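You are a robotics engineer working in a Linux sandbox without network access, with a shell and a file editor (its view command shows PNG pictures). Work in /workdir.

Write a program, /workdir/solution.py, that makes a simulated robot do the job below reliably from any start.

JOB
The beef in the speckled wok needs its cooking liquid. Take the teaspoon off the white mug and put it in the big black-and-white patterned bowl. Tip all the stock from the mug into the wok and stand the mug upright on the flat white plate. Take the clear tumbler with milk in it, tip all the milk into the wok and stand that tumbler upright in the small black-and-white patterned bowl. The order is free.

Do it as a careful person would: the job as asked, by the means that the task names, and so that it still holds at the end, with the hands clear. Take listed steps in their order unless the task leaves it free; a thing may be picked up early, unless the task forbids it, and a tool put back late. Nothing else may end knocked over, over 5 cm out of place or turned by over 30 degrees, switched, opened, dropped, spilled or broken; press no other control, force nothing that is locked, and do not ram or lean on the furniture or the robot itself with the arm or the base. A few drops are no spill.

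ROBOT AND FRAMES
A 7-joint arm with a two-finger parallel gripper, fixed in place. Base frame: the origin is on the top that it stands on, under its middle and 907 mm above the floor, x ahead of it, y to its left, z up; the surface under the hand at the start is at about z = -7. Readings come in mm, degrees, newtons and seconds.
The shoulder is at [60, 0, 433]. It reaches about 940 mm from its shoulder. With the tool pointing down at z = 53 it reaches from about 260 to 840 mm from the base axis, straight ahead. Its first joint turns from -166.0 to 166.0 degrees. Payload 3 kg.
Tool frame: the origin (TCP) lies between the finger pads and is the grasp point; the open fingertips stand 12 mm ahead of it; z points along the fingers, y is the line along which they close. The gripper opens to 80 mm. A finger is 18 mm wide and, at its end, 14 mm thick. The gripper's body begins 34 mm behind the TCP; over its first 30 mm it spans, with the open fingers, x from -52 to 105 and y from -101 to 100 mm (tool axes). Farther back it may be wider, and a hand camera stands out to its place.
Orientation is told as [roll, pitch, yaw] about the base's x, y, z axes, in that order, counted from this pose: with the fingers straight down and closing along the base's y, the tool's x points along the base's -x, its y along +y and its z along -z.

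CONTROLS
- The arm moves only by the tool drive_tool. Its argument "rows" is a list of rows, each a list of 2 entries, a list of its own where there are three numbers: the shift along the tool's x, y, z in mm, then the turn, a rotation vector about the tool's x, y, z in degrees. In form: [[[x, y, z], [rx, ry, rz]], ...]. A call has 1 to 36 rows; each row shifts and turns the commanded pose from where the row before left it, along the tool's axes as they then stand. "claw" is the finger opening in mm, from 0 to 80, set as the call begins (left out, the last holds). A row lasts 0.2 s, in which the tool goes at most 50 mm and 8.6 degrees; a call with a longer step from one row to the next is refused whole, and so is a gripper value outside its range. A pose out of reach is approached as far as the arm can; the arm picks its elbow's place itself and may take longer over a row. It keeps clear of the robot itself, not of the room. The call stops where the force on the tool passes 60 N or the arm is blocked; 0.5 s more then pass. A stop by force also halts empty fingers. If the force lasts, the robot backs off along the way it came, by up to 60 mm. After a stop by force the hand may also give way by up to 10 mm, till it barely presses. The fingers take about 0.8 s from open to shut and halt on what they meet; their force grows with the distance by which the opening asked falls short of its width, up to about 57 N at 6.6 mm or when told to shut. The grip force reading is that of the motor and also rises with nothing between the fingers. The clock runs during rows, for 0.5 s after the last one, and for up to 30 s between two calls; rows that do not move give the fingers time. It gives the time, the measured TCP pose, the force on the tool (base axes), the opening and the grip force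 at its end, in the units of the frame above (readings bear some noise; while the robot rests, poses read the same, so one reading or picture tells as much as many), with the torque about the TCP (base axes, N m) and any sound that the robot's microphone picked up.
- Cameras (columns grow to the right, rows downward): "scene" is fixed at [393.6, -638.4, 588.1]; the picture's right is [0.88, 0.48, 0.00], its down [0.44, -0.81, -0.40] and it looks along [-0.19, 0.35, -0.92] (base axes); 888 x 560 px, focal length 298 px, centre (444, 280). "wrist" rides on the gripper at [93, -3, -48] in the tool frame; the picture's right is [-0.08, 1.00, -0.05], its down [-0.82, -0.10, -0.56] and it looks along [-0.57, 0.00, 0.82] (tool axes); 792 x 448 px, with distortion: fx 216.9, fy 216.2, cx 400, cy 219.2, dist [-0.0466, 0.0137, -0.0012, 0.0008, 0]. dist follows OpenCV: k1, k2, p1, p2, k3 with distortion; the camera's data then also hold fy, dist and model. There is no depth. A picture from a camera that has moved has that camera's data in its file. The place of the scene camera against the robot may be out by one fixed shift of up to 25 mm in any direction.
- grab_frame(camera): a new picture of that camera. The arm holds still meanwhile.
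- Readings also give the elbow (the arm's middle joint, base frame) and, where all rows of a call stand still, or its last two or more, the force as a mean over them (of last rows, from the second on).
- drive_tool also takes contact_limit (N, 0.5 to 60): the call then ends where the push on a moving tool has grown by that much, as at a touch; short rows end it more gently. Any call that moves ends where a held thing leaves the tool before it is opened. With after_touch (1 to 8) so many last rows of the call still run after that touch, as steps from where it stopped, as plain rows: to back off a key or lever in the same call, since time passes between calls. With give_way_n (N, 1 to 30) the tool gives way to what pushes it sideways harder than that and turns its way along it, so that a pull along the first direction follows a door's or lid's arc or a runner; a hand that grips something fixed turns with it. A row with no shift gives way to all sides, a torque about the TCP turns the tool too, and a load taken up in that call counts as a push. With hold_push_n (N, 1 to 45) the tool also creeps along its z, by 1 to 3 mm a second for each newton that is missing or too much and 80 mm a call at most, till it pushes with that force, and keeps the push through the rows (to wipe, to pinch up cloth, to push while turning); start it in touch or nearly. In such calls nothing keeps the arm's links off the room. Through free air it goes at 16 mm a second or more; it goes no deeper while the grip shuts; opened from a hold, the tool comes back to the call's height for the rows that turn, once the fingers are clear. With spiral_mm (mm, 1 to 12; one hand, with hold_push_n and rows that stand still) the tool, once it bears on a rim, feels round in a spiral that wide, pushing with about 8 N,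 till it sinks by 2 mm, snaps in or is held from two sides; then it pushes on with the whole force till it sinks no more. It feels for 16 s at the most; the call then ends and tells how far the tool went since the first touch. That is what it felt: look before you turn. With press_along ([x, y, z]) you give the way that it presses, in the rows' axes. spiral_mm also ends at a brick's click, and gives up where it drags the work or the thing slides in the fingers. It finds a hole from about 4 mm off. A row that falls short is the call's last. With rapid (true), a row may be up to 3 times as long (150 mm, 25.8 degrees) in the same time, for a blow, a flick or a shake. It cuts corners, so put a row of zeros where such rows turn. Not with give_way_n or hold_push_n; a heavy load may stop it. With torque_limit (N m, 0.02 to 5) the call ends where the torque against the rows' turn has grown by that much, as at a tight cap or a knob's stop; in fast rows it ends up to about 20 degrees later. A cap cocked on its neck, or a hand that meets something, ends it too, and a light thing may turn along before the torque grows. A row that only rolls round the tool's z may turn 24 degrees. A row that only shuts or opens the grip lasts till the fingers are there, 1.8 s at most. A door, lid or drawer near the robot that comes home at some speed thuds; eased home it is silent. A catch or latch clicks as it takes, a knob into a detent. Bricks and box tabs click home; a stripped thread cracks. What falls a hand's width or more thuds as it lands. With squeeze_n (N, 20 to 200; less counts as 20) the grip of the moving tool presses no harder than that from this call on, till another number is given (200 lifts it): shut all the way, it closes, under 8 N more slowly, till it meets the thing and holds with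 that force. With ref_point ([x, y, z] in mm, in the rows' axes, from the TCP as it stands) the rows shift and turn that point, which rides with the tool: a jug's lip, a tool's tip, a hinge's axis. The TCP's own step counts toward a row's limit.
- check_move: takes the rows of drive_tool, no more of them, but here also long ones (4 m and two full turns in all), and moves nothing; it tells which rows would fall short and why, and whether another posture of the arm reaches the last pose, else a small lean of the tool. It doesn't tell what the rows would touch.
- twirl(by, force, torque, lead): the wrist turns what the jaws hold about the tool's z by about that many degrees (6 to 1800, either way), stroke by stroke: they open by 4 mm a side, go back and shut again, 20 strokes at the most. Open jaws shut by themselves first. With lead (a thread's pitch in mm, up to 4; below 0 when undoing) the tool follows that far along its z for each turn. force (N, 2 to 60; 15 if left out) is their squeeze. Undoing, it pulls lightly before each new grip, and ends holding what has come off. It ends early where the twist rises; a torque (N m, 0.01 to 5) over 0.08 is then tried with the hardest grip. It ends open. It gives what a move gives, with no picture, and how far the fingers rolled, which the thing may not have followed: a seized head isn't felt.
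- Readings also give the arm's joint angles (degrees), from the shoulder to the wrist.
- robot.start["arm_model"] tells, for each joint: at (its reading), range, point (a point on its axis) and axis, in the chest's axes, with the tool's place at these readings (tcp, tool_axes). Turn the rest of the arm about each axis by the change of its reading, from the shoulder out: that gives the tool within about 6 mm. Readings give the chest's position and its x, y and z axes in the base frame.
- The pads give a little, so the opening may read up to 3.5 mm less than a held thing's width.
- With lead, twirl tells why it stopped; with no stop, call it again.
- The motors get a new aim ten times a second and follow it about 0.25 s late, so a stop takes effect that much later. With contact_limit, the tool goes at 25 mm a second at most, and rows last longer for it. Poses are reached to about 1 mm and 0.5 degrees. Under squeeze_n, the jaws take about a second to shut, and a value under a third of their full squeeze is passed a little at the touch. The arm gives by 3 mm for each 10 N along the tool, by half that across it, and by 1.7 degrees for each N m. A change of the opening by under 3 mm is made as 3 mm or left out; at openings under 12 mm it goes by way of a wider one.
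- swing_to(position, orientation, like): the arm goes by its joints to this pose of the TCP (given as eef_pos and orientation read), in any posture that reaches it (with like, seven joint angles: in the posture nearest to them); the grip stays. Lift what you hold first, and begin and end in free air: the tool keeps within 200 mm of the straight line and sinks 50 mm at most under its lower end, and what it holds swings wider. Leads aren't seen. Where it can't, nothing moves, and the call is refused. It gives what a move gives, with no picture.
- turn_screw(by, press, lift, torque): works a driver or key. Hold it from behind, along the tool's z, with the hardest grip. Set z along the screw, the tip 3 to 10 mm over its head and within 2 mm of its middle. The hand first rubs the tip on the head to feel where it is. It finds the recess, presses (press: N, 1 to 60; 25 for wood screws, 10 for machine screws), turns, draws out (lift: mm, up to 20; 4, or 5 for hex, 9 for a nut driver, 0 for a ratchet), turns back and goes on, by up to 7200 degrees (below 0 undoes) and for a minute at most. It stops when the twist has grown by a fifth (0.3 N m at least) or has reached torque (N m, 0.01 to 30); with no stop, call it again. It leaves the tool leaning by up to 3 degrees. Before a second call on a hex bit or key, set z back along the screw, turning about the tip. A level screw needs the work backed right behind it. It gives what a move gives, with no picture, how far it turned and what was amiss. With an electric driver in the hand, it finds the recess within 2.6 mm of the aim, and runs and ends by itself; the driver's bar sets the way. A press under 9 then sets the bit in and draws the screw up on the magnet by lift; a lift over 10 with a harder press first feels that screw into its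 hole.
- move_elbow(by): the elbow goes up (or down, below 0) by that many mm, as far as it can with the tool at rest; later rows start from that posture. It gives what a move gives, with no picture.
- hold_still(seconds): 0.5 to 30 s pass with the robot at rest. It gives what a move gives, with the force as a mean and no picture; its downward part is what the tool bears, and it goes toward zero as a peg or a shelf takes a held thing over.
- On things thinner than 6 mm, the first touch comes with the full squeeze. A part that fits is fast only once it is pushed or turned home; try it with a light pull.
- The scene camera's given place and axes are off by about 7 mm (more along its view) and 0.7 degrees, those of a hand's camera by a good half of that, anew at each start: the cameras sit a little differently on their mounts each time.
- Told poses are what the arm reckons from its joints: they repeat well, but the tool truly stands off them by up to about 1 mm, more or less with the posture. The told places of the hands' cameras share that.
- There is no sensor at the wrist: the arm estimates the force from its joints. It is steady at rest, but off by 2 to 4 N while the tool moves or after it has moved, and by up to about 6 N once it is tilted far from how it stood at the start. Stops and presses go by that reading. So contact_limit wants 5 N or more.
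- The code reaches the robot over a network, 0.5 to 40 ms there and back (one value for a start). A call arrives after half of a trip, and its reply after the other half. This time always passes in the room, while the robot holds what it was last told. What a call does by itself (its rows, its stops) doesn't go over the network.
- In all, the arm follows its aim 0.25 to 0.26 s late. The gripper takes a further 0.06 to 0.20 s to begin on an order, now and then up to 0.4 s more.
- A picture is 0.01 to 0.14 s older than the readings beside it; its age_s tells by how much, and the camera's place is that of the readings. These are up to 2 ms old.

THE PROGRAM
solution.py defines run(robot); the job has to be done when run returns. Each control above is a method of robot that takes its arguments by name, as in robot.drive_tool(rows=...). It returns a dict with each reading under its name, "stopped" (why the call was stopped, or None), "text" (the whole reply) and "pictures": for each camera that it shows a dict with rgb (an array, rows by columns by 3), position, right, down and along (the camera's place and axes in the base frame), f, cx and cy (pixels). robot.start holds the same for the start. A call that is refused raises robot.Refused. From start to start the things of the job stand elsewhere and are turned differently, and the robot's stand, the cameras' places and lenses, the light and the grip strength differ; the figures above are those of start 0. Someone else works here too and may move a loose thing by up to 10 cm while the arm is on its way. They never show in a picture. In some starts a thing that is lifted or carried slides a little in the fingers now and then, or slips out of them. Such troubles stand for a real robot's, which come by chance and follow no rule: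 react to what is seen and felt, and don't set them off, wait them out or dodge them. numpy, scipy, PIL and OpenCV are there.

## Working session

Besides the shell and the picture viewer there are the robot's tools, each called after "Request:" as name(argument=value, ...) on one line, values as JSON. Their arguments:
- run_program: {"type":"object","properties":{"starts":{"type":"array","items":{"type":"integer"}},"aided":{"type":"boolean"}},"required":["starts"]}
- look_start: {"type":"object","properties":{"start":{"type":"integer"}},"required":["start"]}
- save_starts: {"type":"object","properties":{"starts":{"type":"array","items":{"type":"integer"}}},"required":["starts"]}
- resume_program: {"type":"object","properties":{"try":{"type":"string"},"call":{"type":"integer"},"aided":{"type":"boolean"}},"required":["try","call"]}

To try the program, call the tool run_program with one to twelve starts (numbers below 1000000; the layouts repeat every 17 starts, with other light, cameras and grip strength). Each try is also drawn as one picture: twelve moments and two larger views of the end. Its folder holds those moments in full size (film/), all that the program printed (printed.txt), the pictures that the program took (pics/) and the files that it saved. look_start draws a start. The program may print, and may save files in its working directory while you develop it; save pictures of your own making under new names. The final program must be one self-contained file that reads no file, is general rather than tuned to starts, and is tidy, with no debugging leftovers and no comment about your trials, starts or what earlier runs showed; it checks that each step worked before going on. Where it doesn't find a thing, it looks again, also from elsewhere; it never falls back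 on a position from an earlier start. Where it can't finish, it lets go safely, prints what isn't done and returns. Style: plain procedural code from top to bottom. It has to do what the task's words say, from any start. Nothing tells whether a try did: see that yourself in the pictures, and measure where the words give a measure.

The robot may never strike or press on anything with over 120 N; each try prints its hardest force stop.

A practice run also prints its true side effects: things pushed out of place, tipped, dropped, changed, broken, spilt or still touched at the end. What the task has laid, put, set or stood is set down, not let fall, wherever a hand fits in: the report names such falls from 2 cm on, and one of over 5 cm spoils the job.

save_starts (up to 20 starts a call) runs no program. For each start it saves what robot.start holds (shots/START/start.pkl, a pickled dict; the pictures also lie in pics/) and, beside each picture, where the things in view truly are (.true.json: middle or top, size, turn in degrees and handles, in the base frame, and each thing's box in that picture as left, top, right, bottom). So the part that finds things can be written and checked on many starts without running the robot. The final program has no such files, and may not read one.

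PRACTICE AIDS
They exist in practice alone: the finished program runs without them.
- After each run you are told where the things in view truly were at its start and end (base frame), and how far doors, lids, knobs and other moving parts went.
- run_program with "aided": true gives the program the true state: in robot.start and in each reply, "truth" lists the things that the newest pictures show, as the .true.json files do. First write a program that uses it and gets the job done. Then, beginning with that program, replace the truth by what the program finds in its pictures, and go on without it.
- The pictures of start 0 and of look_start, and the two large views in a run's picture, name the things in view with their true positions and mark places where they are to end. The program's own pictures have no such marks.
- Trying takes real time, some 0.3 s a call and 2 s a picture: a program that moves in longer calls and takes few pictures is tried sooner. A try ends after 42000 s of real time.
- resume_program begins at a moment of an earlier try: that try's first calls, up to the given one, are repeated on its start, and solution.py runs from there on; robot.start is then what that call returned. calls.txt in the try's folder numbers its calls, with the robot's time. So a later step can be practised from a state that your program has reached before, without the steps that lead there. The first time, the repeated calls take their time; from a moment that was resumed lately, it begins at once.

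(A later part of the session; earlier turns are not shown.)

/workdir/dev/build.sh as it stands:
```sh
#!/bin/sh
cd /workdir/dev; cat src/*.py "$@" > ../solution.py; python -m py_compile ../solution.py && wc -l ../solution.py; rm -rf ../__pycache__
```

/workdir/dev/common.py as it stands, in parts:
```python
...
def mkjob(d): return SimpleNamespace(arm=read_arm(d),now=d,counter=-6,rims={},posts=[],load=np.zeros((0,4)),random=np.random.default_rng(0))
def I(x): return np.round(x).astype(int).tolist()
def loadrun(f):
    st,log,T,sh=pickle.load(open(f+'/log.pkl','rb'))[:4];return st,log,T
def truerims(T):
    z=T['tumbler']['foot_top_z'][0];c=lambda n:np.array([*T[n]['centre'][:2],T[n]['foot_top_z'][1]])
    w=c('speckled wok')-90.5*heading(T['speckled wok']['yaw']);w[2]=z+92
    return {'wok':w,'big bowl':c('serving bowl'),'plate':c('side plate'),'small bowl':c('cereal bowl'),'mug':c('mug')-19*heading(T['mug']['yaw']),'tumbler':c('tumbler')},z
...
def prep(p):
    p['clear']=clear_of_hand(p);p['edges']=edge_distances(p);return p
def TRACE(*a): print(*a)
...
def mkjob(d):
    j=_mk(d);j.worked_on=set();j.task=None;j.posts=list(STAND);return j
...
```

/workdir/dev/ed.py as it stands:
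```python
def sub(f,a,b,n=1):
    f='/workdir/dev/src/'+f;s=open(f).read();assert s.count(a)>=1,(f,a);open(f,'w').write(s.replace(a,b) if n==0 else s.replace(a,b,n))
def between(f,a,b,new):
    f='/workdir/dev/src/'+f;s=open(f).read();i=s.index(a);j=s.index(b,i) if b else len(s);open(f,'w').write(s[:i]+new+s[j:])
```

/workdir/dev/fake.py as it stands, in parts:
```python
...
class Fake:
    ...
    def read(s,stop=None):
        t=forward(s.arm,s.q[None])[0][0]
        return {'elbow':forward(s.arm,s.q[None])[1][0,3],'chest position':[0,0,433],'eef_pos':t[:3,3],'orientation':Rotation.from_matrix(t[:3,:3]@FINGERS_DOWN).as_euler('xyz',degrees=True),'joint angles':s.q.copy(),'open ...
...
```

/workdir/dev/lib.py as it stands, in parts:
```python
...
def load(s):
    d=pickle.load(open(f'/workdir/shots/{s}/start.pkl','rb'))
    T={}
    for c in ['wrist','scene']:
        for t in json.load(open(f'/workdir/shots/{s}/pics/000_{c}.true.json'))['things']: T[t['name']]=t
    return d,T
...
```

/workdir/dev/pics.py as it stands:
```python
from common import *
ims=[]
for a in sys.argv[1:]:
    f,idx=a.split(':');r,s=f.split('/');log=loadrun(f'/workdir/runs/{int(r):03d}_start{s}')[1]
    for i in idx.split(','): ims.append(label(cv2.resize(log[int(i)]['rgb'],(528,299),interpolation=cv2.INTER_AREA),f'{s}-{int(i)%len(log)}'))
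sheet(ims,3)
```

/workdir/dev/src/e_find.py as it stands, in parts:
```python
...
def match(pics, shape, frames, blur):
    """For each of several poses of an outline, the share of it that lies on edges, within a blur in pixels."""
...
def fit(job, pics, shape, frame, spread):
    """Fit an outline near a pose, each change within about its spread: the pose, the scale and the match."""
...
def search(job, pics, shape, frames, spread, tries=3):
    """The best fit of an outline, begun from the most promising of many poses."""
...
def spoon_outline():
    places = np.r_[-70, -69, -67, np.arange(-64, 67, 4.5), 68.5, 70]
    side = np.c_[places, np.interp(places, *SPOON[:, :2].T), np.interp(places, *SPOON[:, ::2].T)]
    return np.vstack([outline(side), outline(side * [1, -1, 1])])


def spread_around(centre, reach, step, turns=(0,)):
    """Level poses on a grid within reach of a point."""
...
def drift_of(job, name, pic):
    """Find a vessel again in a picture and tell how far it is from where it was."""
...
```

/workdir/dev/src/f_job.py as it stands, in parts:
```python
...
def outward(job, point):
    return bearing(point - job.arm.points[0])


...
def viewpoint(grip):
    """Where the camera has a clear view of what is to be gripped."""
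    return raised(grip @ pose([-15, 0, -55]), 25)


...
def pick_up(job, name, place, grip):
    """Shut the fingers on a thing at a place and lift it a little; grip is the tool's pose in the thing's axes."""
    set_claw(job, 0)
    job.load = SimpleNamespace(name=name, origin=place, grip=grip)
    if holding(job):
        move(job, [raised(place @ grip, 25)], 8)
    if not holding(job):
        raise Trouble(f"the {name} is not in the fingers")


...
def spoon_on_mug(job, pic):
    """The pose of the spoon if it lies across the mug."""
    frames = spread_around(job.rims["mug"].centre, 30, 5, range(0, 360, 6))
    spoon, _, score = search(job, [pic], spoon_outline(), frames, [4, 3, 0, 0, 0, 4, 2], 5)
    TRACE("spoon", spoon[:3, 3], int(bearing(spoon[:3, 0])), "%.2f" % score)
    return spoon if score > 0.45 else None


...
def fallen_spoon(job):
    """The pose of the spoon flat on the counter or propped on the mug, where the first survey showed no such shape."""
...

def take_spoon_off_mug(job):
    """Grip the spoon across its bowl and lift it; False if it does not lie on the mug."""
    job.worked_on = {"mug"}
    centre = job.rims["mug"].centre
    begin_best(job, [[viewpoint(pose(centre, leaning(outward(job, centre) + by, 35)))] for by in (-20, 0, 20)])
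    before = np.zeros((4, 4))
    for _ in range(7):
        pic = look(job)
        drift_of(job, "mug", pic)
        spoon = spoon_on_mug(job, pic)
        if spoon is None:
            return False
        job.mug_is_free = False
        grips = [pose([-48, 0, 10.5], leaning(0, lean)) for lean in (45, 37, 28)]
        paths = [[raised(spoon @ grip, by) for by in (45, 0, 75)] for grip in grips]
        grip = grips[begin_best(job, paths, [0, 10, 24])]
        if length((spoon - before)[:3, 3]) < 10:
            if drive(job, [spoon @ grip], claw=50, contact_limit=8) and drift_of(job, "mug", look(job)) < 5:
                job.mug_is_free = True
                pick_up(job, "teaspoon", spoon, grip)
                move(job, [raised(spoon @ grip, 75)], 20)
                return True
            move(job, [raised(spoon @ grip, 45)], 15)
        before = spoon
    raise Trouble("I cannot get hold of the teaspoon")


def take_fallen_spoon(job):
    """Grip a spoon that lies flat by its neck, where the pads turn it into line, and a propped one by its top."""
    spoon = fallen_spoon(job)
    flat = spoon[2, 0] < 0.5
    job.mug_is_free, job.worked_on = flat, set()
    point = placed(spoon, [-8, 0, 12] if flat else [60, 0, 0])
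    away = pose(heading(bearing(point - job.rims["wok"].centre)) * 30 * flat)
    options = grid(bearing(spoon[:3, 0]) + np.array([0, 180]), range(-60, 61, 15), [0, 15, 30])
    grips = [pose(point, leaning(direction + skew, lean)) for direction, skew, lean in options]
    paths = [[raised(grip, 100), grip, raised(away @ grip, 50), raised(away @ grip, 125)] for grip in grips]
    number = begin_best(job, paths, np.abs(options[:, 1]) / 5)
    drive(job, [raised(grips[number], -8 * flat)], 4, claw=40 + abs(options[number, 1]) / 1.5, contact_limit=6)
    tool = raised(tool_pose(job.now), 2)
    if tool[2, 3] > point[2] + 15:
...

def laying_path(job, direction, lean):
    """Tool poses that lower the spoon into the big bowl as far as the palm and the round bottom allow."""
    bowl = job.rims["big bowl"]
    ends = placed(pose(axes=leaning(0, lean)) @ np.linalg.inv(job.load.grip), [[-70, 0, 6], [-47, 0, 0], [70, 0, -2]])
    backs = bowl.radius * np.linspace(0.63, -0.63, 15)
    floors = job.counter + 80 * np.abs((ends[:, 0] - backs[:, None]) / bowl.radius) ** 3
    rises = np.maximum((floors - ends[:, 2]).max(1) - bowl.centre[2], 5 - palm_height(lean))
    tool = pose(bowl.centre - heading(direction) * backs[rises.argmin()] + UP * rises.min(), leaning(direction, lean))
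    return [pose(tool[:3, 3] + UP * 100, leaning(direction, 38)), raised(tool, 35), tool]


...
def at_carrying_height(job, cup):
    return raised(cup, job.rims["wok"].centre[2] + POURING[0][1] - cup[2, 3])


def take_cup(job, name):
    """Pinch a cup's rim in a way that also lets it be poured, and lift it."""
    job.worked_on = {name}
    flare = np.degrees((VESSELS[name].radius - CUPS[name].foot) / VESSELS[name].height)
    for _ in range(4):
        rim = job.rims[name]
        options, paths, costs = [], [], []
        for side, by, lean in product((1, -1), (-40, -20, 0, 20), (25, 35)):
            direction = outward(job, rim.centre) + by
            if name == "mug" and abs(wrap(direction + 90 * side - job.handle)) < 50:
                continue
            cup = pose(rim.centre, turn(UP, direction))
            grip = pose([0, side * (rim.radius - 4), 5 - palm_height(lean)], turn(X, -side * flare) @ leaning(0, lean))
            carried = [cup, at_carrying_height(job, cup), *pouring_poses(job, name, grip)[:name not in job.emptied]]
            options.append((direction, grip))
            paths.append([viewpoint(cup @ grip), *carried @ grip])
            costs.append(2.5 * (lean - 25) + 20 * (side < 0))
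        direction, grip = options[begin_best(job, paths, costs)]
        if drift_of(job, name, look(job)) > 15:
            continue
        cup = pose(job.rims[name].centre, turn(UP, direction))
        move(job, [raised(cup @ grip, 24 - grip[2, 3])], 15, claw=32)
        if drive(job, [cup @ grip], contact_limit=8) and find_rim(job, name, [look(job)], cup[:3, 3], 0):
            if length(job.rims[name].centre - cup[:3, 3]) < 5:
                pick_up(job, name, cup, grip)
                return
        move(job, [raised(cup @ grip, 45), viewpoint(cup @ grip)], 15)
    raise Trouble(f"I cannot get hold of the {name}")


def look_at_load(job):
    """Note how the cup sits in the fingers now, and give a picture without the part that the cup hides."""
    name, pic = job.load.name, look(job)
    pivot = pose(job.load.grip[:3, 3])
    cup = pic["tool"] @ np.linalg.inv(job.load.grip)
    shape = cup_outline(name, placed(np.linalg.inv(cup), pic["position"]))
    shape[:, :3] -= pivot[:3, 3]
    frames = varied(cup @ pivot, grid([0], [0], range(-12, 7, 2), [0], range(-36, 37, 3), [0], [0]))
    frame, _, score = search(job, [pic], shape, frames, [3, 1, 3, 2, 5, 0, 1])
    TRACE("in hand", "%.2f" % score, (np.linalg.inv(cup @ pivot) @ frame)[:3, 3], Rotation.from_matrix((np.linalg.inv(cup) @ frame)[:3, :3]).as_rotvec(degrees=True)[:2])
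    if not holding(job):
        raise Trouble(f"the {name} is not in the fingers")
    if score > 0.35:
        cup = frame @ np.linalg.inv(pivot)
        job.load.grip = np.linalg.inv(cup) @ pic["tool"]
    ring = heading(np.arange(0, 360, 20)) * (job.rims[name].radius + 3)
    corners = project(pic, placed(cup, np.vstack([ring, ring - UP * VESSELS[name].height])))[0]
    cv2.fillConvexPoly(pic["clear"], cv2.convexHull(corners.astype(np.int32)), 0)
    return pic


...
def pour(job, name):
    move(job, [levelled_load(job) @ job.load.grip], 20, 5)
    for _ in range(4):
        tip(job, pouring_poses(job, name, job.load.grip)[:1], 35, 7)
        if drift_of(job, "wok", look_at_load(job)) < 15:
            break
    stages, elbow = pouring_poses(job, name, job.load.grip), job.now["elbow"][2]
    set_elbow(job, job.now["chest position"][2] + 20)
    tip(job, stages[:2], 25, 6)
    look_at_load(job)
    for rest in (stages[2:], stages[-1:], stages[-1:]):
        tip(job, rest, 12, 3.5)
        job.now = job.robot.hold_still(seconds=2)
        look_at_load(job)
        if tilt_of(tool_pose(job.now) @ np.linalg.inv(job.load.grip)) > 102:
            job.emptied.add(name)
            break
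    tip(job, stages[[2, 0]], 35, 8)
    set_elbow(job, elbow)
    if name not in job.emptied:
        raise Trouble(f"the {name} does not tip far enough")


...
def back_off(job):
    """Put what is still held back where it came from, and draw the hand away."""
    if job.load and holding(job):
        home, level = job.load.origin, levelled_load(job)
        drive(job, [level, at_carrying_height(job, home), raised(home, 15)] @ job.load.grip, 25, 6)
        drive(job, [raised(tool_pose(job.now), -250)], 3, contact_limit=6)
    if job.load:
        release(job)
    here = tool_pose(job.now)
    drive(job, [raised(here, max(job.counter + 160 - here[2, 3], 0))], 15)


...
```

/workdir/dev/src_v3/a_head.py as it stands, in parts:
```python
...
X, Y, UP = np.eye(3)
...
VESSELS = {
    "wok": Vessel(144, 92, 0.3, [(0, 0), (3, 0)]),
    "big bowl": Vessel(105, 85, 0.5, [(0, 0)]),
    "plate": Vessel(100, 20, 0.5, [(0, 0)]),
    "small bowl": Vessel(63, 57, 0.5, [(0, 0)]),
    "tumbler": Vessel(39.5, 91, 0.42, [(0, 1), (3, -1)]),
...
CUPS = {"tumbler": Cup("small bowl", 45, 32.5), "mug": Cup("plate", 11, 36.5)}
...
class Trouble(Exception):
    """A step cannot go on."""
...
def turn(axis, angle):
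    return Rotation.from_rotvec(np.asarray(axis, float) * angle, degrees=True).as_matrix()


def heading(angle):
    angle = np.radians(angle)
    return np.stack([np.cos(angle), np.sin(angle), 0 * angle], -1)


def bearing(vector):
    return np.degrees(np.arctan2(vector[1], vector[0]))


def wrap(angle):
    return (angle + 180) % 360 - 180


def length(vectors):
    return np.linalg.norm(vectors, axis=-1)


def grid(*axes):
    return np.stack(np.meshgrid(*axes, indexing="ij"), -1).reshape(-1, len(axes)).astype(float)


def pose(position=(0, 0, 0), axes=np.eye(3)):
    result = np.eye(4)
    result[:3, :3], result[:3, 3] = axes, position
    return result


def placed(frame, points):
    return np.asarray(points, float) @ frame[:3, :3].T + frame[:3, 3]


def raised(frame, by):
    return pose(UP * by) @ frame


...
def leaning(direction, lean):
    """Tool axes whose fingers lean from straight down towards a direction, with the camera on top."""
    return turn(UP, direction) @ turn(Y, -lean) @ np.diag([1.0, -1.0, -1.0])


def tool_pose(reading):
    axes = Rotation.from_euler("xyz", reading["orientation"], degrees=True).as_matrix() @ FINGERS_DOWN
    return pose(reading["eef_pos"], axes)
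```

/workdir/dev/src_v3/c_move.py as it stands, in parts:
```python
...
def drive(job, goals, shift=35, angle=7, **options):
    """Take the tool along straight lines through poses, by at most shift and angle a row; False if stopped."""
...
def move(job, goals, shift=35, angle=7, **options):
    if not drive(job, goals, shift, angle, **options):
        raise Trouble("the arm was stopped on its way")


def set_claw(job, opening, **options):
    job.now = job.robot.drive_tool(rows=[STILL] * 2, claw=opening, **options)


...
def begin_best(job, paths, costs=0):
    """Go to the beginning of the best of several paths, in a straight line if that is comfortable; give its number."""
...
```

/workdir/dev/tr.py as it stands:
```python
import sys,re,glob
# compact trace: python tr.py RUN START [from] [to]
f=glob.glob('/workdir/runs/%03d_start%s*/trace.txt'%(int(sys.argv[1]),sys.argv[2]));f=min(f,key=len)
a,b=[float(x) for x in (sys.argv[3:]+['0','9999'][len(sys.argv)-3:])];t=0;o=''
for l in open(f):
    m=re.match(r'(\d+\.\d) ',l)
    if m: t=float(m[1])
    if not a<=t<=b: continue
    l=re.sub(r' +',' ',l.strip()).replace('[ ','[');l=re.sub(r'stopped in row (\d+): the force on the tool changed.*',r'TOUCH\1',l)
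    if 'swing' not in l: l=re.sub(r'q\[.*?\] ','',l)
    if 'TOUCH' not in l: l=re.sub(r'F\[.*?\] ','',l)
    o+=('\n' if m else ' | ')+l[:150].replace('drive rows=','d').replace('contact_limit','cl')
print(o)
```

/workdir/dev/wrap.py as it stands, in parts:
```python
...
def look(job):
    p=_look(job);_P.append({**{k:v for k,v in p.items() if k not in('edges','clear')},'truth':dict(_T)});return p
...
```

```bash
cd /workdir/dev; cat > t43.py <<'E'
from common import *
import re,common
ims=[]
for f in ['022_start2','022_start3','022_start6','022_start7','020_start36']:
    st,log,T=loadrun('/workdir/runs/'+f);tr=open('/workdir/runs/'+f+'/trace.txt').read()
    ks=[int(k) for k in re.findall(r'pic (\d+)\n(?:  TRUE.*\n)* +rim (?:wok) 480',tr)]
    old=[prep(p) for p in log[:4]]
    for k in ks[1:]:
        if k+1>=len(log): continue
        TT=log[k]['truth'];R,_=truerims(TT);z=truerims(log[2]['truth'])[1];R['wok'][2]=z+92
        job=mkjob(st);job.counter=z;job.rims={n:SimpleNamespace(centre=c,radius=VESSELS[n].radius) for n,c in R.items()}
        job.settled={'mug'} if length((R['mug']-R['plate'])[:2])<50 else set()
        job.surveys=[old,[prep(p) for p in log[k-2:k+2]]];t=T['teaspoon'];common.TRACE=lambda *a:print(' ',a[3][:8].max(),a[3][8:].max(initial=0),end=' ')
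        print(f,k,len(job.settled),t['centre'],I(wrap(t['yaw']+180)),end='')
        try: s=fallen_spoon(job);print(I(s[:3,3]),I(bearing(s[:3,0])),*['%.2f'%match(p,spoon_outline(),s[None],1.2)[0] for p in job.surveys])
        except Trouble: print('none')
E
python - <<'E'
from ed import *
between('f_job.py','def fallen_spoon(job):','def take_spoon_off_mug','''def fallen_spoon(job):
    """The pose of the spoon flat on the counter or propped on the mug, where the first survey showed no such shape."""
    mug, shape = job.rims["mug"].centre, spoon_outline()
    flat = spread_around(np.r_[mug[:2], job.counter + 2], 300, 9, range(0, 360, 10))
    for name in job.rims.keys() - {"plate"}:
        flat = flat[length((flat[:, :3, 3] - job.rims[name].centre)[:, :2]) > 40 + 0.5 * job.rims[name].radius]
    propped = np.array([
        pose(mug + heading(side) * 40, turn(UP, way) @ turn(Y, -pitch) @ turn(X, roll)) @ pose([-33, 0, -2])
        for side, way, pitch, roll in grid(range(0, 360, 10), range(0, 360, 20), [52, 61, 70, 79], range(0, 360, 60))])
    kinds = [(flat, [5, 4, 3, 0, 2, 5, 2])] + [(propped, [4, 3, 3, 25, 4, 4, 2])] * ("mug" not in job.emptied)

    def gain(frames, blur):
        first, last = (match(job.surveys[number], shape[::2], frames, blur) for number in (0, -1))
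        return last - np.maximum(first, 0.15)

    fits = np.array([fit(job, job.surveys[-1], shape, frame, spread)[0]
                     for frames, spread in kinds for frame in frames[np.argsort(-gain(frames, 3))[:8]]])
    gains = gain(fits, 1.2)
    TRACE("fallen", fits[gains.argmax()][:3, 3], int(bearing(fits[gains.argmax()][:3, 0])), (100 * gains).astype(int))
    if gains.max() < 0.2:
        raise Trouble("the teaspoon is not to be seen")
    return fits[gains.argmax()]


''')
E
python t43.py
```

```text
022_start2 8 0 [281.0, -759.0, 0.0] -15Traceback (most recent call last):
  File "/workdir/dev/t43.py", line 15, in <module>
    try: s=fallen_spoon(job);print(I(s[:3,3]),I(bearing(s[:3,0])),*['%.2f'%match(p,spoon_outline(),s[None],1.2)[0] for p in job.surveys])
           ~~~~~~~~~~~~^^^^^
  File "/workdir/solution.py", line 831, in fallen_spoon
    first, last = (match(job.surveys[number], shape[::2], frames, blur) for number in (0, -1))
    
AttributeError: 'types.SimpleNamespace' object has no attribute 'emptied'
```

```bash
cd /workdir/dev; sed -i 's/job.settled=/job.emptied=job.settled=/' t43.py; python t43.py; python pics.py 22/7:7,8,9 22/2:7,8,9
```

```text
022_start2 8 0 [281.0, -759.0, 0.0] -15  27 22 [281, -760, -6] -15 0.10 0.42
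022_start2 12 0 [281.0, -759.0, 0.0] -15  24 21 [401, -995, -3] 22 0.18 0.38
022_start2 32 1 [281.0, -759.0, 0.0] -15  39 0 [283, -761, -6] -14 0.09 0.56
022_start3 8 0 [664.0, -481.0, 3.0] 161  21 19 [633, -470, -3] -19 0.06 0.38
022_start3 12 0 [664.0, -481.0, 3.0] 161  21 24 [703, -388, 56] 66 0.06 0.39
022_start3 32 1 [664.0, -481.0, 3.0] 161  14 0 none
022_start6 8 0 [851.0, -13.0, 20.0] 21  30 18 [616, -323, -6] -16 0.01 0.44
022_start7 8 0 [764.0, -464.0, -1.0] -7  21 21 [843, -465, -10] -172 0.16 0.35
022_start7 12 0 [764.0, -464.0, -1.0] -7  22 31 [779, -454, 52] 86 0.16 0.48
022_start7 32 1 [764.0, -464.0, -1.0] -7  43 0 [763, -466, -11] -5 0.11 0.58
020_start36 8 0 [325.0, -675.0, 57.0] -71  13 37 [326, -681, 56] -70 0.01 0.52
020_start36 12 0 [325.0, -675.0, 57.0] -71  23 42 [326, -680, 57] -69 -0.02 0.58
020_start36 23 0 [325.0, -675.0, 57.0] -71  24 45 [326, -680, 57] -69 -0.01 0.61
020_start36 26 0 [325.0, -675.0, 57.0] -71  13 37 [325, -681, 57] -69 0.01 0.52
020_start36 30 0 [325.0, -675.0, 57.0] -71  17 40 [326, -681, 57] -70 0.01 0.54
020_start36 34 0 [325.0, -675.0, 57.0] -71  25 42 [325, -681, 56] -66 -0.02 0.60
```

View /workdir/dev/o.png

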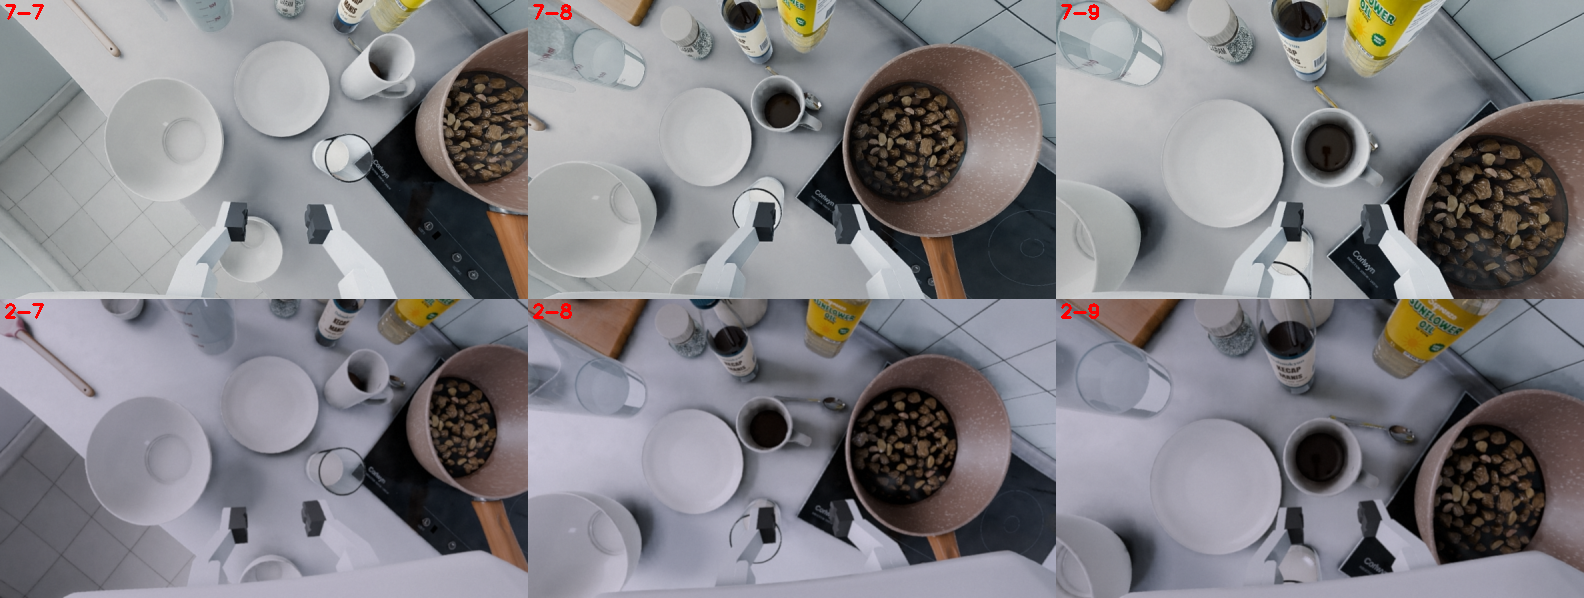

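```bash
cd /workdir/dev; python - <<'E'
from ed import *
sub('f_job.py','> 40 + 0.5 * job.rims[name].radius]','> 20 + 0.6 * job.rims[name].radius]')
sub('f_job.py','gains.max() < 0.2:','gains.max() < 0.28:')
between('f_job.py','def take_spoon_off_mug','def laying_path','''def take_spoon_off_mug(job):
    """Grip the spoon across its bowl and lift it; False if it does not lie on the mug."""
    job.worked_on = {"mug"}
    for _ in range(4):
        centre = job.rims["mug"].centre
        begin_best(job, [[viewpoint(pose(centre, leaning(outward(job, centre) + by, 35)))] for by in (-20, 0, 20)])
        pic = look(job)
        job.surveys[-1].append(pic)
        drift_of(job, "mug", pic)
        spoon = spoon_on_mug(job, pic)
        if spoon is None:
            return False
        job.mug_is_free = False
        grips = [pose([-48, 0, 10.5], leaning(0, lean)) for lean in (45, 37, 28)]
        paths = [[raised(spoon @ grip, by) for by in (45, 0, 75)] for grip in grips]
        grip = grips[begin_best(job, paths, [0, 10, 24])]
        pic = look(job)
        spoon = spoon_on_mug(job, pic) if drift_of(job, "mug", pic) < 10 else None
        if spoon is None:
            continue
        if drive(job, [spoon @ grip], claw=50, contact_limit=8) and drift_of(job, "mug", look(job)) < 5:
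            job.mug_is_free = True
            pick_up(job, "teaspoon", spoon, grip)
            move(job, [raised(spoon @ grip, 75)], 20)
            return True
        move(job, [raised(spoon @ grip, 60)], 15)
    raise Trouble("I cannot get hold of the teaspoon")


def take_fallen_spoon(job):
    """Grip a spoon that lies flat by its middle, where the pads turn it into line, and a propped one by its top."""
    spoon = fallen_spoon(job)
    flat = spoon[2, 0] < 0.5
    job.mug_is_free, job.worked_on = flat, set()
    points = placed(spoon, [[-8, 0, 12], [12, 0, 12]] if flat else [[60, 0, 0]])
    away = pose(heading(bearing(points[0] - job.rims["wok"].centre)) * 30 * flat)
    paths, skews = [], []
    for point, way, skew, lean in product(points, (0, 180), range(-60, 61, 15), (0, 15, 30)):
        grip = pose(point, leaning(bearing(spoon[:3, 0]) + way + skew, lean))
        paths.append([raised(grip, 100), grip, raised(away @ grip, 50), raised(away @ grip, 125)])
        skews.append(skew)
    number = begin_best(job, paths, np.abs(skews) / 5)
    (_, grip, *lift), skew = paths[number], skews[number]
    drive(job, [raised(grip, -8 * flat)], 4, claw=40 + abs(skew) / 1.5, contact_limit=6)
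    tool = raised(tool_pose(job.now), 2)
    if tool[2, 3] > grip[2, 3] + 15:
        raise Trouble("the hand does not get down to the teaspoon")
    move(job, [tool])
    spoon = pose(grip[:3, 3], turn(UP, skew * flat)) @ pose(-grip[:3, 3]) @ spoon
    job.mug_is_free = True
    pick_up(job, "teaspoon", spoon, np.linalg.inv(spoon) @ tool)
    move(job, lift, 15)


''')
E
./build.sh wrap.py
```

```text
1167 ../solution.py
```

Request:
run_program(starts=[36,33], aided=true)

```text
start 36: the program ran to its end; ended at 139 s after 83 calls; force stops 0; side effects: none; picture: runs/023_start36/film.png
truly, at the start (base frame, mm): teaspoon middle [365.0, -713.0, 94.0], turned 153.0 degrees; serving bowl middle [722.0, -552.0, 35.0], turned 134.0 degrees; mug middle [349.0, -705.0, 40.0], turned 153.0 degrees; speckled wok middle [99.0, -556.0, 51.0], turned 97.0 degrees; side plate middle [520.0, -672.0, 3.0], turned 153.0 degrees; tumbler middle [404.0, -546.0, 39.0], turned 147.0 degrees; cereal bowl middle [508.0, -316.0, 22.0], turned -165.0 degrees
truly, at the end (base frame, mm): teaspoon middle [704.0, -552.0, 21.0], turned -179.0 degrees; serving bowl middle [722.0, -552.0, 35.0], turned 134.0 degrees; mug middle [503.0, -668.0, 46.0], turned 166.0 degrees; speckled wok middle [99.0, -556.0, 51.0], turned 97.0 degrees; side plate middle [520.0, -672.0, 3.0], turned 153.0 degrees; tumbler middle [509.0, -315.0, 51.0], turned 122.0 degrees; cereal bowl middle [509.0, -315.0, 22.0], turned -165.0 degrees; left zone key middle [144.0, -425.0, -2.0], slid to -0.0 (shut 0.0, open 2.0); beef chunk middle [167.0, -586.0, 17.0], turned 147.0 degrees; beef chunk middle [210.0, -632.0, 26.0], turned 72.0 degrees; minus key middle [69.0, -366.0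, -2.0], slid to -0.0 (shut 0.0, open 2.0); beef chunk middle [182.0, -618.0, 17.0], turned 141.0 degrees; beef chunk middle [147.0, -594.0, 17.0], turned -159.0 degrees; beef chunk middle [120.0, -566.0, 16.0], turned 160.0 degrees; beef chunk middle [128.0, -584.0, 17.0], turned -123.0 degrees
truly, parts that move: left zone key slides from 0 (shut) to 2 (open) mm: -0 at the start, -0 to -0 on the way, -0 at the end; minus key slides from 0 (shut) to 2 (open) mm: -0 at the start, -0 to -0 on the way, -0 at the end

start 33: the program ran to its end; ended at 168 s after 100 calls; force stops 0; side effects: none; picture: runs/023_start33/film.png
truly, at the start (base frame, mm): teaspoon middle [312.0, -777.0, 98.0], turned 133.0 degrees; serving bowl middle [713.0, -593.0, 40.0], turned 136.0 degrees; mug middle [300.0, -763.0, 45.0], turned 133.0 degrees; speckled wok middle [72.0, -573.0, 55.0], turned 74.0 degrees; side plate middle [502.0, -722.0, 7.0], turned 156.0 degrees; tumbler middle [401.0, -600.0, 43.0], turned 144.0 degrees; cereal bowl middle [448.0, -348.0, 26.0], turned -34.0 degrees; minus key middle [69.0, -400.0, 2.0], slid to -0.0 (shut 0.0, open 2.0); left zone key middle [141.0, -462.0, 2.0], slid to -0.0 (shut 0.0, open 2.0); plus key middle [31.0, -367.0, 2.0], slid to -0.0 (shut 0.0, open 2.0); shallot slice middle [31.0, -556.0, 27.0], turned 177.0 degrees; beef chunk middle [48.0, -565.0, 24.0], turned 122.0 degrees; garlic slice middle [58.0, -582.0, 29.0], turned -175.0 degrees; right zone key middle [-41.0, -305.0, 2.0], slid to -0.0 (shut 0.0, open 2.0); beef chunk middle [27.0, -570.0, 24.0], turned 157.0 degrees; beef chunk middle [88.0, -591.0, 20.0], turned 136.0 degrees
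truly, at the end (base frame, mm): teaspoon middle [707.0, -575.0, 25.0], turned 118.0 degrees; serving bowl middle [713.0, -593.0, 40.0], turned 136.0 degrees; mug middle [488.0, -714.0, 51.0], turned 149.0 degrees; speckled wok middle [72.0, -573.0, 55.0], turned 74.0 degrees; side plate middle [503.0, -724.0, 7.0], turned 156.0 degrees; tumbler middle [447.0, -350.0, 56.0], turned 14.0 degrees; cereal bowl middle [447.0, -350.0, 26.0], turned -35.0 degrees; left zone key middle [141.0, -462.0, 2.0], slid to -0.0 (shut 0.0, open 2.0); minus key middle [69.0, -400.0, 2.0], slid to -0.0 (shut 0.0, open 2.0); beef chunk middle [123.0, -628.0, 21.0], turned 125.0 degrees
truly, parts that move: minus key slides from 0 (shut) to 2 (open) mm: -0 at the start, -0 to -0 on the way, -0 at the end; left zone key slides from 0 (shut) to 2 (open) mm: -0 at the start, -0 to -0 on the way, -0 at the end; plus key slides from 0 (shut) to 2 (open) mm: -0 at the start, -0 to -0 on the way, -0 at the end; right zone key slides from 0 (shut) to 2 (open) mm: -0 at the start, -0 to -0 on the way, -0 at the end
Trouble with the tumbler: the arm was stopped on its way.
```

```bash
cd /workdir/dev; python tr.py 23 33 | grep -B5 -A6 TROUBLE | cut -c1-330; grep -h -B3 TROUBLE ../runs/023_start33/trace.txt | cut -c1-400
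```

```text
52.9 swing [446.6 -572.4 140.7] q[-12 60 -44 101 33 24 -146] op 35.0/0.1 | pic 8 | rim tumbler 0 [401.4 -600.7 88.9] 1.007 0.61
54.3 d4 claw=32 [437.1 -607.1 112.7] op 32.2/0.0
56.5 d2 cl=8 [437.1 -606.9 72.3] op 32.2/0.0 | pic 9 | rim tumbler 0 [401.2 -601.2 88.9] 1.017 0.56
57.9 d2 claw=0 [437.7 -607.4 71.6] op 5.4/40.9
60.0 d4 [437.4 -607.3 99.1] op 3.5/41.0 | TRUE tumbler [399 -602 43 150 0]
61.1 d5 [436.5 -607. 154.5] op 0.0/30.6 stopped in row 4: the held thing left the tool; the commanded pose is now the measured one stopped i | TRUE side plate [503 -724 7 156 0] | TRUE tumbler [427 -604 44 51 1] | TROUBLE the arm was stopped on its way
63.2 d2 claw=20.0 [437.9 -607.3 156. ] op 20.0/0.2 | TRUE tumbler [426 -605 43 46 0]
63.9 d1 [436.9 -607.3 156.9] op 20.0/0.0 | best 0 of 1 ease 22 cost 0 None
66.0 d7 [428.5 -380.6 236.5] op 20.0/0.1 | pic 10
67.6 d5 [513.6 -559.9 243.2] op 20.0/0.1 | pic 11
70.0 d5 [318.2 -659.6 226.5] op 20.0/0.1 | pic 12 | rim wok 480 [45.7 -662.7 91.5] 1.004 0.52 | rim big bowl 480 [715.3 -593.5 82.7] 1.016 0.79 | rim plate 480 [504.7 -724.9 17.2] 1.001 0.86 | rim small bowl 480 [448.9 -350.6 57.9] 0.996 0.78 | rim tumbler 480 [426.9 -605.3 88. ] 1.023 0.76 | rim mug 480 [313.3 -777.5 92.2] 1.00
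75.8 d6 [471.8 -576.3 142. ] op 20.0/0.0 | pic 13 | rim tumbler 0 [426.7 -605.2 89.3] 1.004 0.64
61.1 drive rows=5 [ 436.5 -607.   154.5] q[ -16   60  -44   96   30   26 -146] F[-4.8 -2.3 -1.6] op 0.0/30.6 stopped in row 4: the held thing left the tool; the commanded pose is now the measured one stopped in row 4:the held thing left the tool; the commanded pose is now the measured one
  TRUE side plate [ 503 -724    7  156    0]
  TRUE tumbler [ 427 -604   44   51    1]
    TROUBLE the arm was stopped on its way
```

```bash
cd /workdir/dev; cat > ih.py <<'E'
import glob,re,sys,numpy as np
for r in sys.argv[1:]:
  for f in sorted(glob.glob('/workdir/runs/%03d_*/trace.txt'%int(r))):
    o=[]
    for l in open(f):
        if 'claw=0' in l: o.append('|'+re.search(r'op (\S+)',l)[1])
        if 'in hand' in l:
            v=[float(x) for x in re.findall(r'-?\d+\.\d*',l)];o.append('%d:%d,%d'%(v[0]*100,v[3],v[5]))
    print(f[14:-10].replace('start',''),*o)
E
python ih.py 19 20 23; grep -A4 "claw=0" ../runs/020_start36/trace.txt | head -5 | cut -c1-200; grep -A5 "^57.9" ../runs/023_start33/trace.txt | cut -c1-200
```

```text
019_22 |27.3/58.1 |4.9/58.3 61:0,1 56:0,0 56:0,-2 57:-2,-1 59:0,0 |5.9/57.7 56:2,0 62:0,0 67:0,0 44:0,0 60:0,0
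019_26 |27.6/24.0 |5.2/23.7 63:0,1 63:0,0 59:2,-2 66:-1,0 66:0,0 |6.0/24.3 59:0,0 65:0,0 64:0,0 60:0,0 61:0,0
019_27 |5.0/22.8 64:0,2 57:0,0 56:0,-2 63:0,2 63:0,-2 |27.4/22.5 |6.5/23.2 53:0,0 57:0,0 61:0,-1 48:-1,0 54:0,0
019_61 |27.4/39.0 |5.0/39.1 63:2,1 61:-1,0 61:0,-1 62:0,1 66:0,0 |6.4/38.7 51:0,0 63:0,0 61:0,0 56:0,0 54:0,0
020_28 |27.2/40.2 |4.8/40.0 62:0,1 56:0,-1 60:1,0 64:0,1 62:0,0 |6.1/39.9 54:1,0 61:0,0 60:0,0 56:0,0 55:0,0
020_29 |27.5/25.2 |4.9/24.6 59:0,-1 54:0,-1 56:0,-3 60:-1,-1 57:0,0 |6.5/25.0 54:0,0 60:-3,-2 64:0,0 56:-2,-2 56:0,0
020_30 |27.5/31.9 |5.1/32.5 53:0,0 55:0,-1 57:-1,-2 59:-1,0 59:0,-1 |5.7/32.2 52:3,0 52:0,0 57:0,0 51:-1,-3 53:0,0
020_31 |27.0/61.9 |4.9/62.0 55:1,0 53:0,0 56:-1,0 60:0,2 56:0,-1 |5.3/61.8 57:1,0 57:0,0 61:0,0 55:0,0 59:0,0
020_32 |27.3/37.0 |4.9/37.0 60:0,0 56:0,0 56:0,0 65:0,1 61:0,0 |5.9/37.0 56:1,0 63:0,0 59:0,0 51:0,0 54:0,0
020_33 |5.4/40.6 56:2,1 59:0,0 57:0,-3 64:-5,-4 56:0,0
020_34 |27.8/21.3 |5.1/21.8 63:0,2 59:0,0 59:1,-2 66:0,1 62:1,-1 |5.8/22.1 54:0,0 54:0,0 62:0,0 56:0,0 59:0,0
020_35 |27.3/40.9 |5.0/41.7 64:1,1 61:0,-1 62:0,0 64:0,1 63:0,0 |5.6/41.1 54:1,0 61:0,0 61:0,0 56:0,0 56:0,0
020_36 |27.2/66.8 |5.0/67.4 61:1,1 55:0,1 51:0,-2 59:-1,1 56:-1,-2
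020_37 |27.2/46.0 |5.1/45.8 56:1,0 56:0,-1 56:1,0 63:0,2 59:-1,-1 |5.8/45.8 56:0,-5 65:0,0 64:1,0 56:0,0 53:0,0
020_38 |27.4/51.9 |4.9/52.0 53:0,0 55:0,0 57:0,0 61:0,1 59:0,-2 |6.1/51.5 55:0,-1 57:0,0 55:0,0 55:0,0 56:0,0
020_39 |27.2/48.9 |5.2/49.4 54:0,-1 52:0,0 53:0,0 64:0,0 64:0,0 |5.5/48.9 52:-13,-6 54:0,0 62:0,0 52:0,0 55:0,0
023_33 |27.2/40.9 |5.4/40.9 |5.1/41.0 56:1,1 56:0,0 56:0,-1 57:-1,1 60:-2,0 |5.4/40.9 54:0,-1 57:0,0 61:0,0 55:0,0 52:0,0
023_36 |27.2/66.8 |5.0/66.8 61:1,2 51:-1,-1 54:0,0 61:-1,1 57:0,0 |6.2/67.5 50:0,0 56:0,0 61:0,0 48:0,0 55:0,0
26.2 drive rows=2 claw=0 [ 321.3 -691.5   99.5] q[-70  57  -1  86  89  30  58] F[-2.  -0.8  2.9] op 27.2/66.8  
27.6 drive rows=4 [ 321.5 -691.8  123.6] q[-70  54  -2  89  88  30  60] F[-1.  -0.8  1. ] op 28.6/0.1  
  TRUE teaspoon [ 362 -712   94  152    5]
    TROUBLE the teaspoon is not in the fingers
28.9 drive rows=2 claw=36.6 [ 321.6 -691.8  123.6] q[-70  54  -2  89  88  30  60] F[-1.  -1.   1.2] op 36.7/0.1  
57.9 drive rows=2 claw=0 [ 437.7 -607.4   71.6] q[ -21   70  -39   90   33   22 -145] F[-1.8 -1.5  1.4] op 5.4/40.9  
60.0 drive rows=4 [ 437.4 -607.3   99.1] q[ -18   67  -41   92   33   23 -146] F[-2.2 -0.7  6.6] op 3.5/41.0  
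  TRUE tumbler [ 399 -602   43  150    0]
61.1 drive rows=5 [ 436.5 -607.   154.5] q[ -16   60  -44   96   30   26 -146] F[-4.8 -2.3 -1.6] op 0.0/30.6 stopped in row 4: the held thing left the tool; the commanded pose is now the measured one 
  TRUE side plate [ 503 -724    7  156    0]
  TRUE tumbler [ 427 -604   44   51    1]
```

```bash
cd /workdir/dev; python - <<'E'
from ed import *
sub('f_job.py','job.load = SimpleNamespace(name=name, origin=place, grip=grip)','job.load = SimpleNamespace(name=name, origin=place, grip=grip, first_grip=grip, firm=True)')
sub('f_job.py','range(-12, 7, 2), [0], range(-36, 37, 3)','range(-30, 7, 2), [0], range(-36, 37, 3)')
sub('f_job.py','''        job.load.grip = np.linalg.inv(cup) @ pic["tool"]
''','''        job.load.grip = np.linalg.inv(cup) @ pic["tool"]
    if must_be_firm and (score <= 0.35 or job.load.grip[2, 3] > job.load.first_grip[2, 3] + 7):
        raise Trouble(f"the {name} has slid in the fingers")
''')
sub('f_job.py','def look_at_load(job):','def look_at_load(job, must_be_firm=False):')
sub('f_job.py',', firm=True)',')')
sub('f_job.py','''                pick_up(job, name, cup, grip)
''','''                pick_up(job, name, cup, grip)
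                look_at_load(job, must_be_firm=True)
''')
sub('f_job.py','drift_of(job, "wok", look_at_load(job))','drift_of(job, "wok", look_at_load(job, must_be_firm=True))')
sub('f_job.py','''        drive(job, [level, at_carrying_height(job, home), raised(home, 15)] @ job.load.grip, 25, 6)
''','''        if length((level - home)[:2, 3]) > 20:
            drive(job, [level, at_carrying_height(job, home), raised(home, 15)] @ job.load.grip, 25, 6)
''')
E
cat > dropc.py <<'E'


_move=move;_done=set()
def move(job,goals,*a,**k):
    _move(job,goals,*a,**k)
    if job.load and job.load.name in CUPS:
        n=job.load.name
        key=(n,'lift') if a==(8,) else (n,'down') if a==(20,) and n in job.emptied else None
        if key and key not in _done:
            _done.add(key);TRACE('DROP',key);set_claw(job,12);set_claw(job,0)
E
./build.sh wrap.py dropc.py
```

```text
1181 ../solution.py
```

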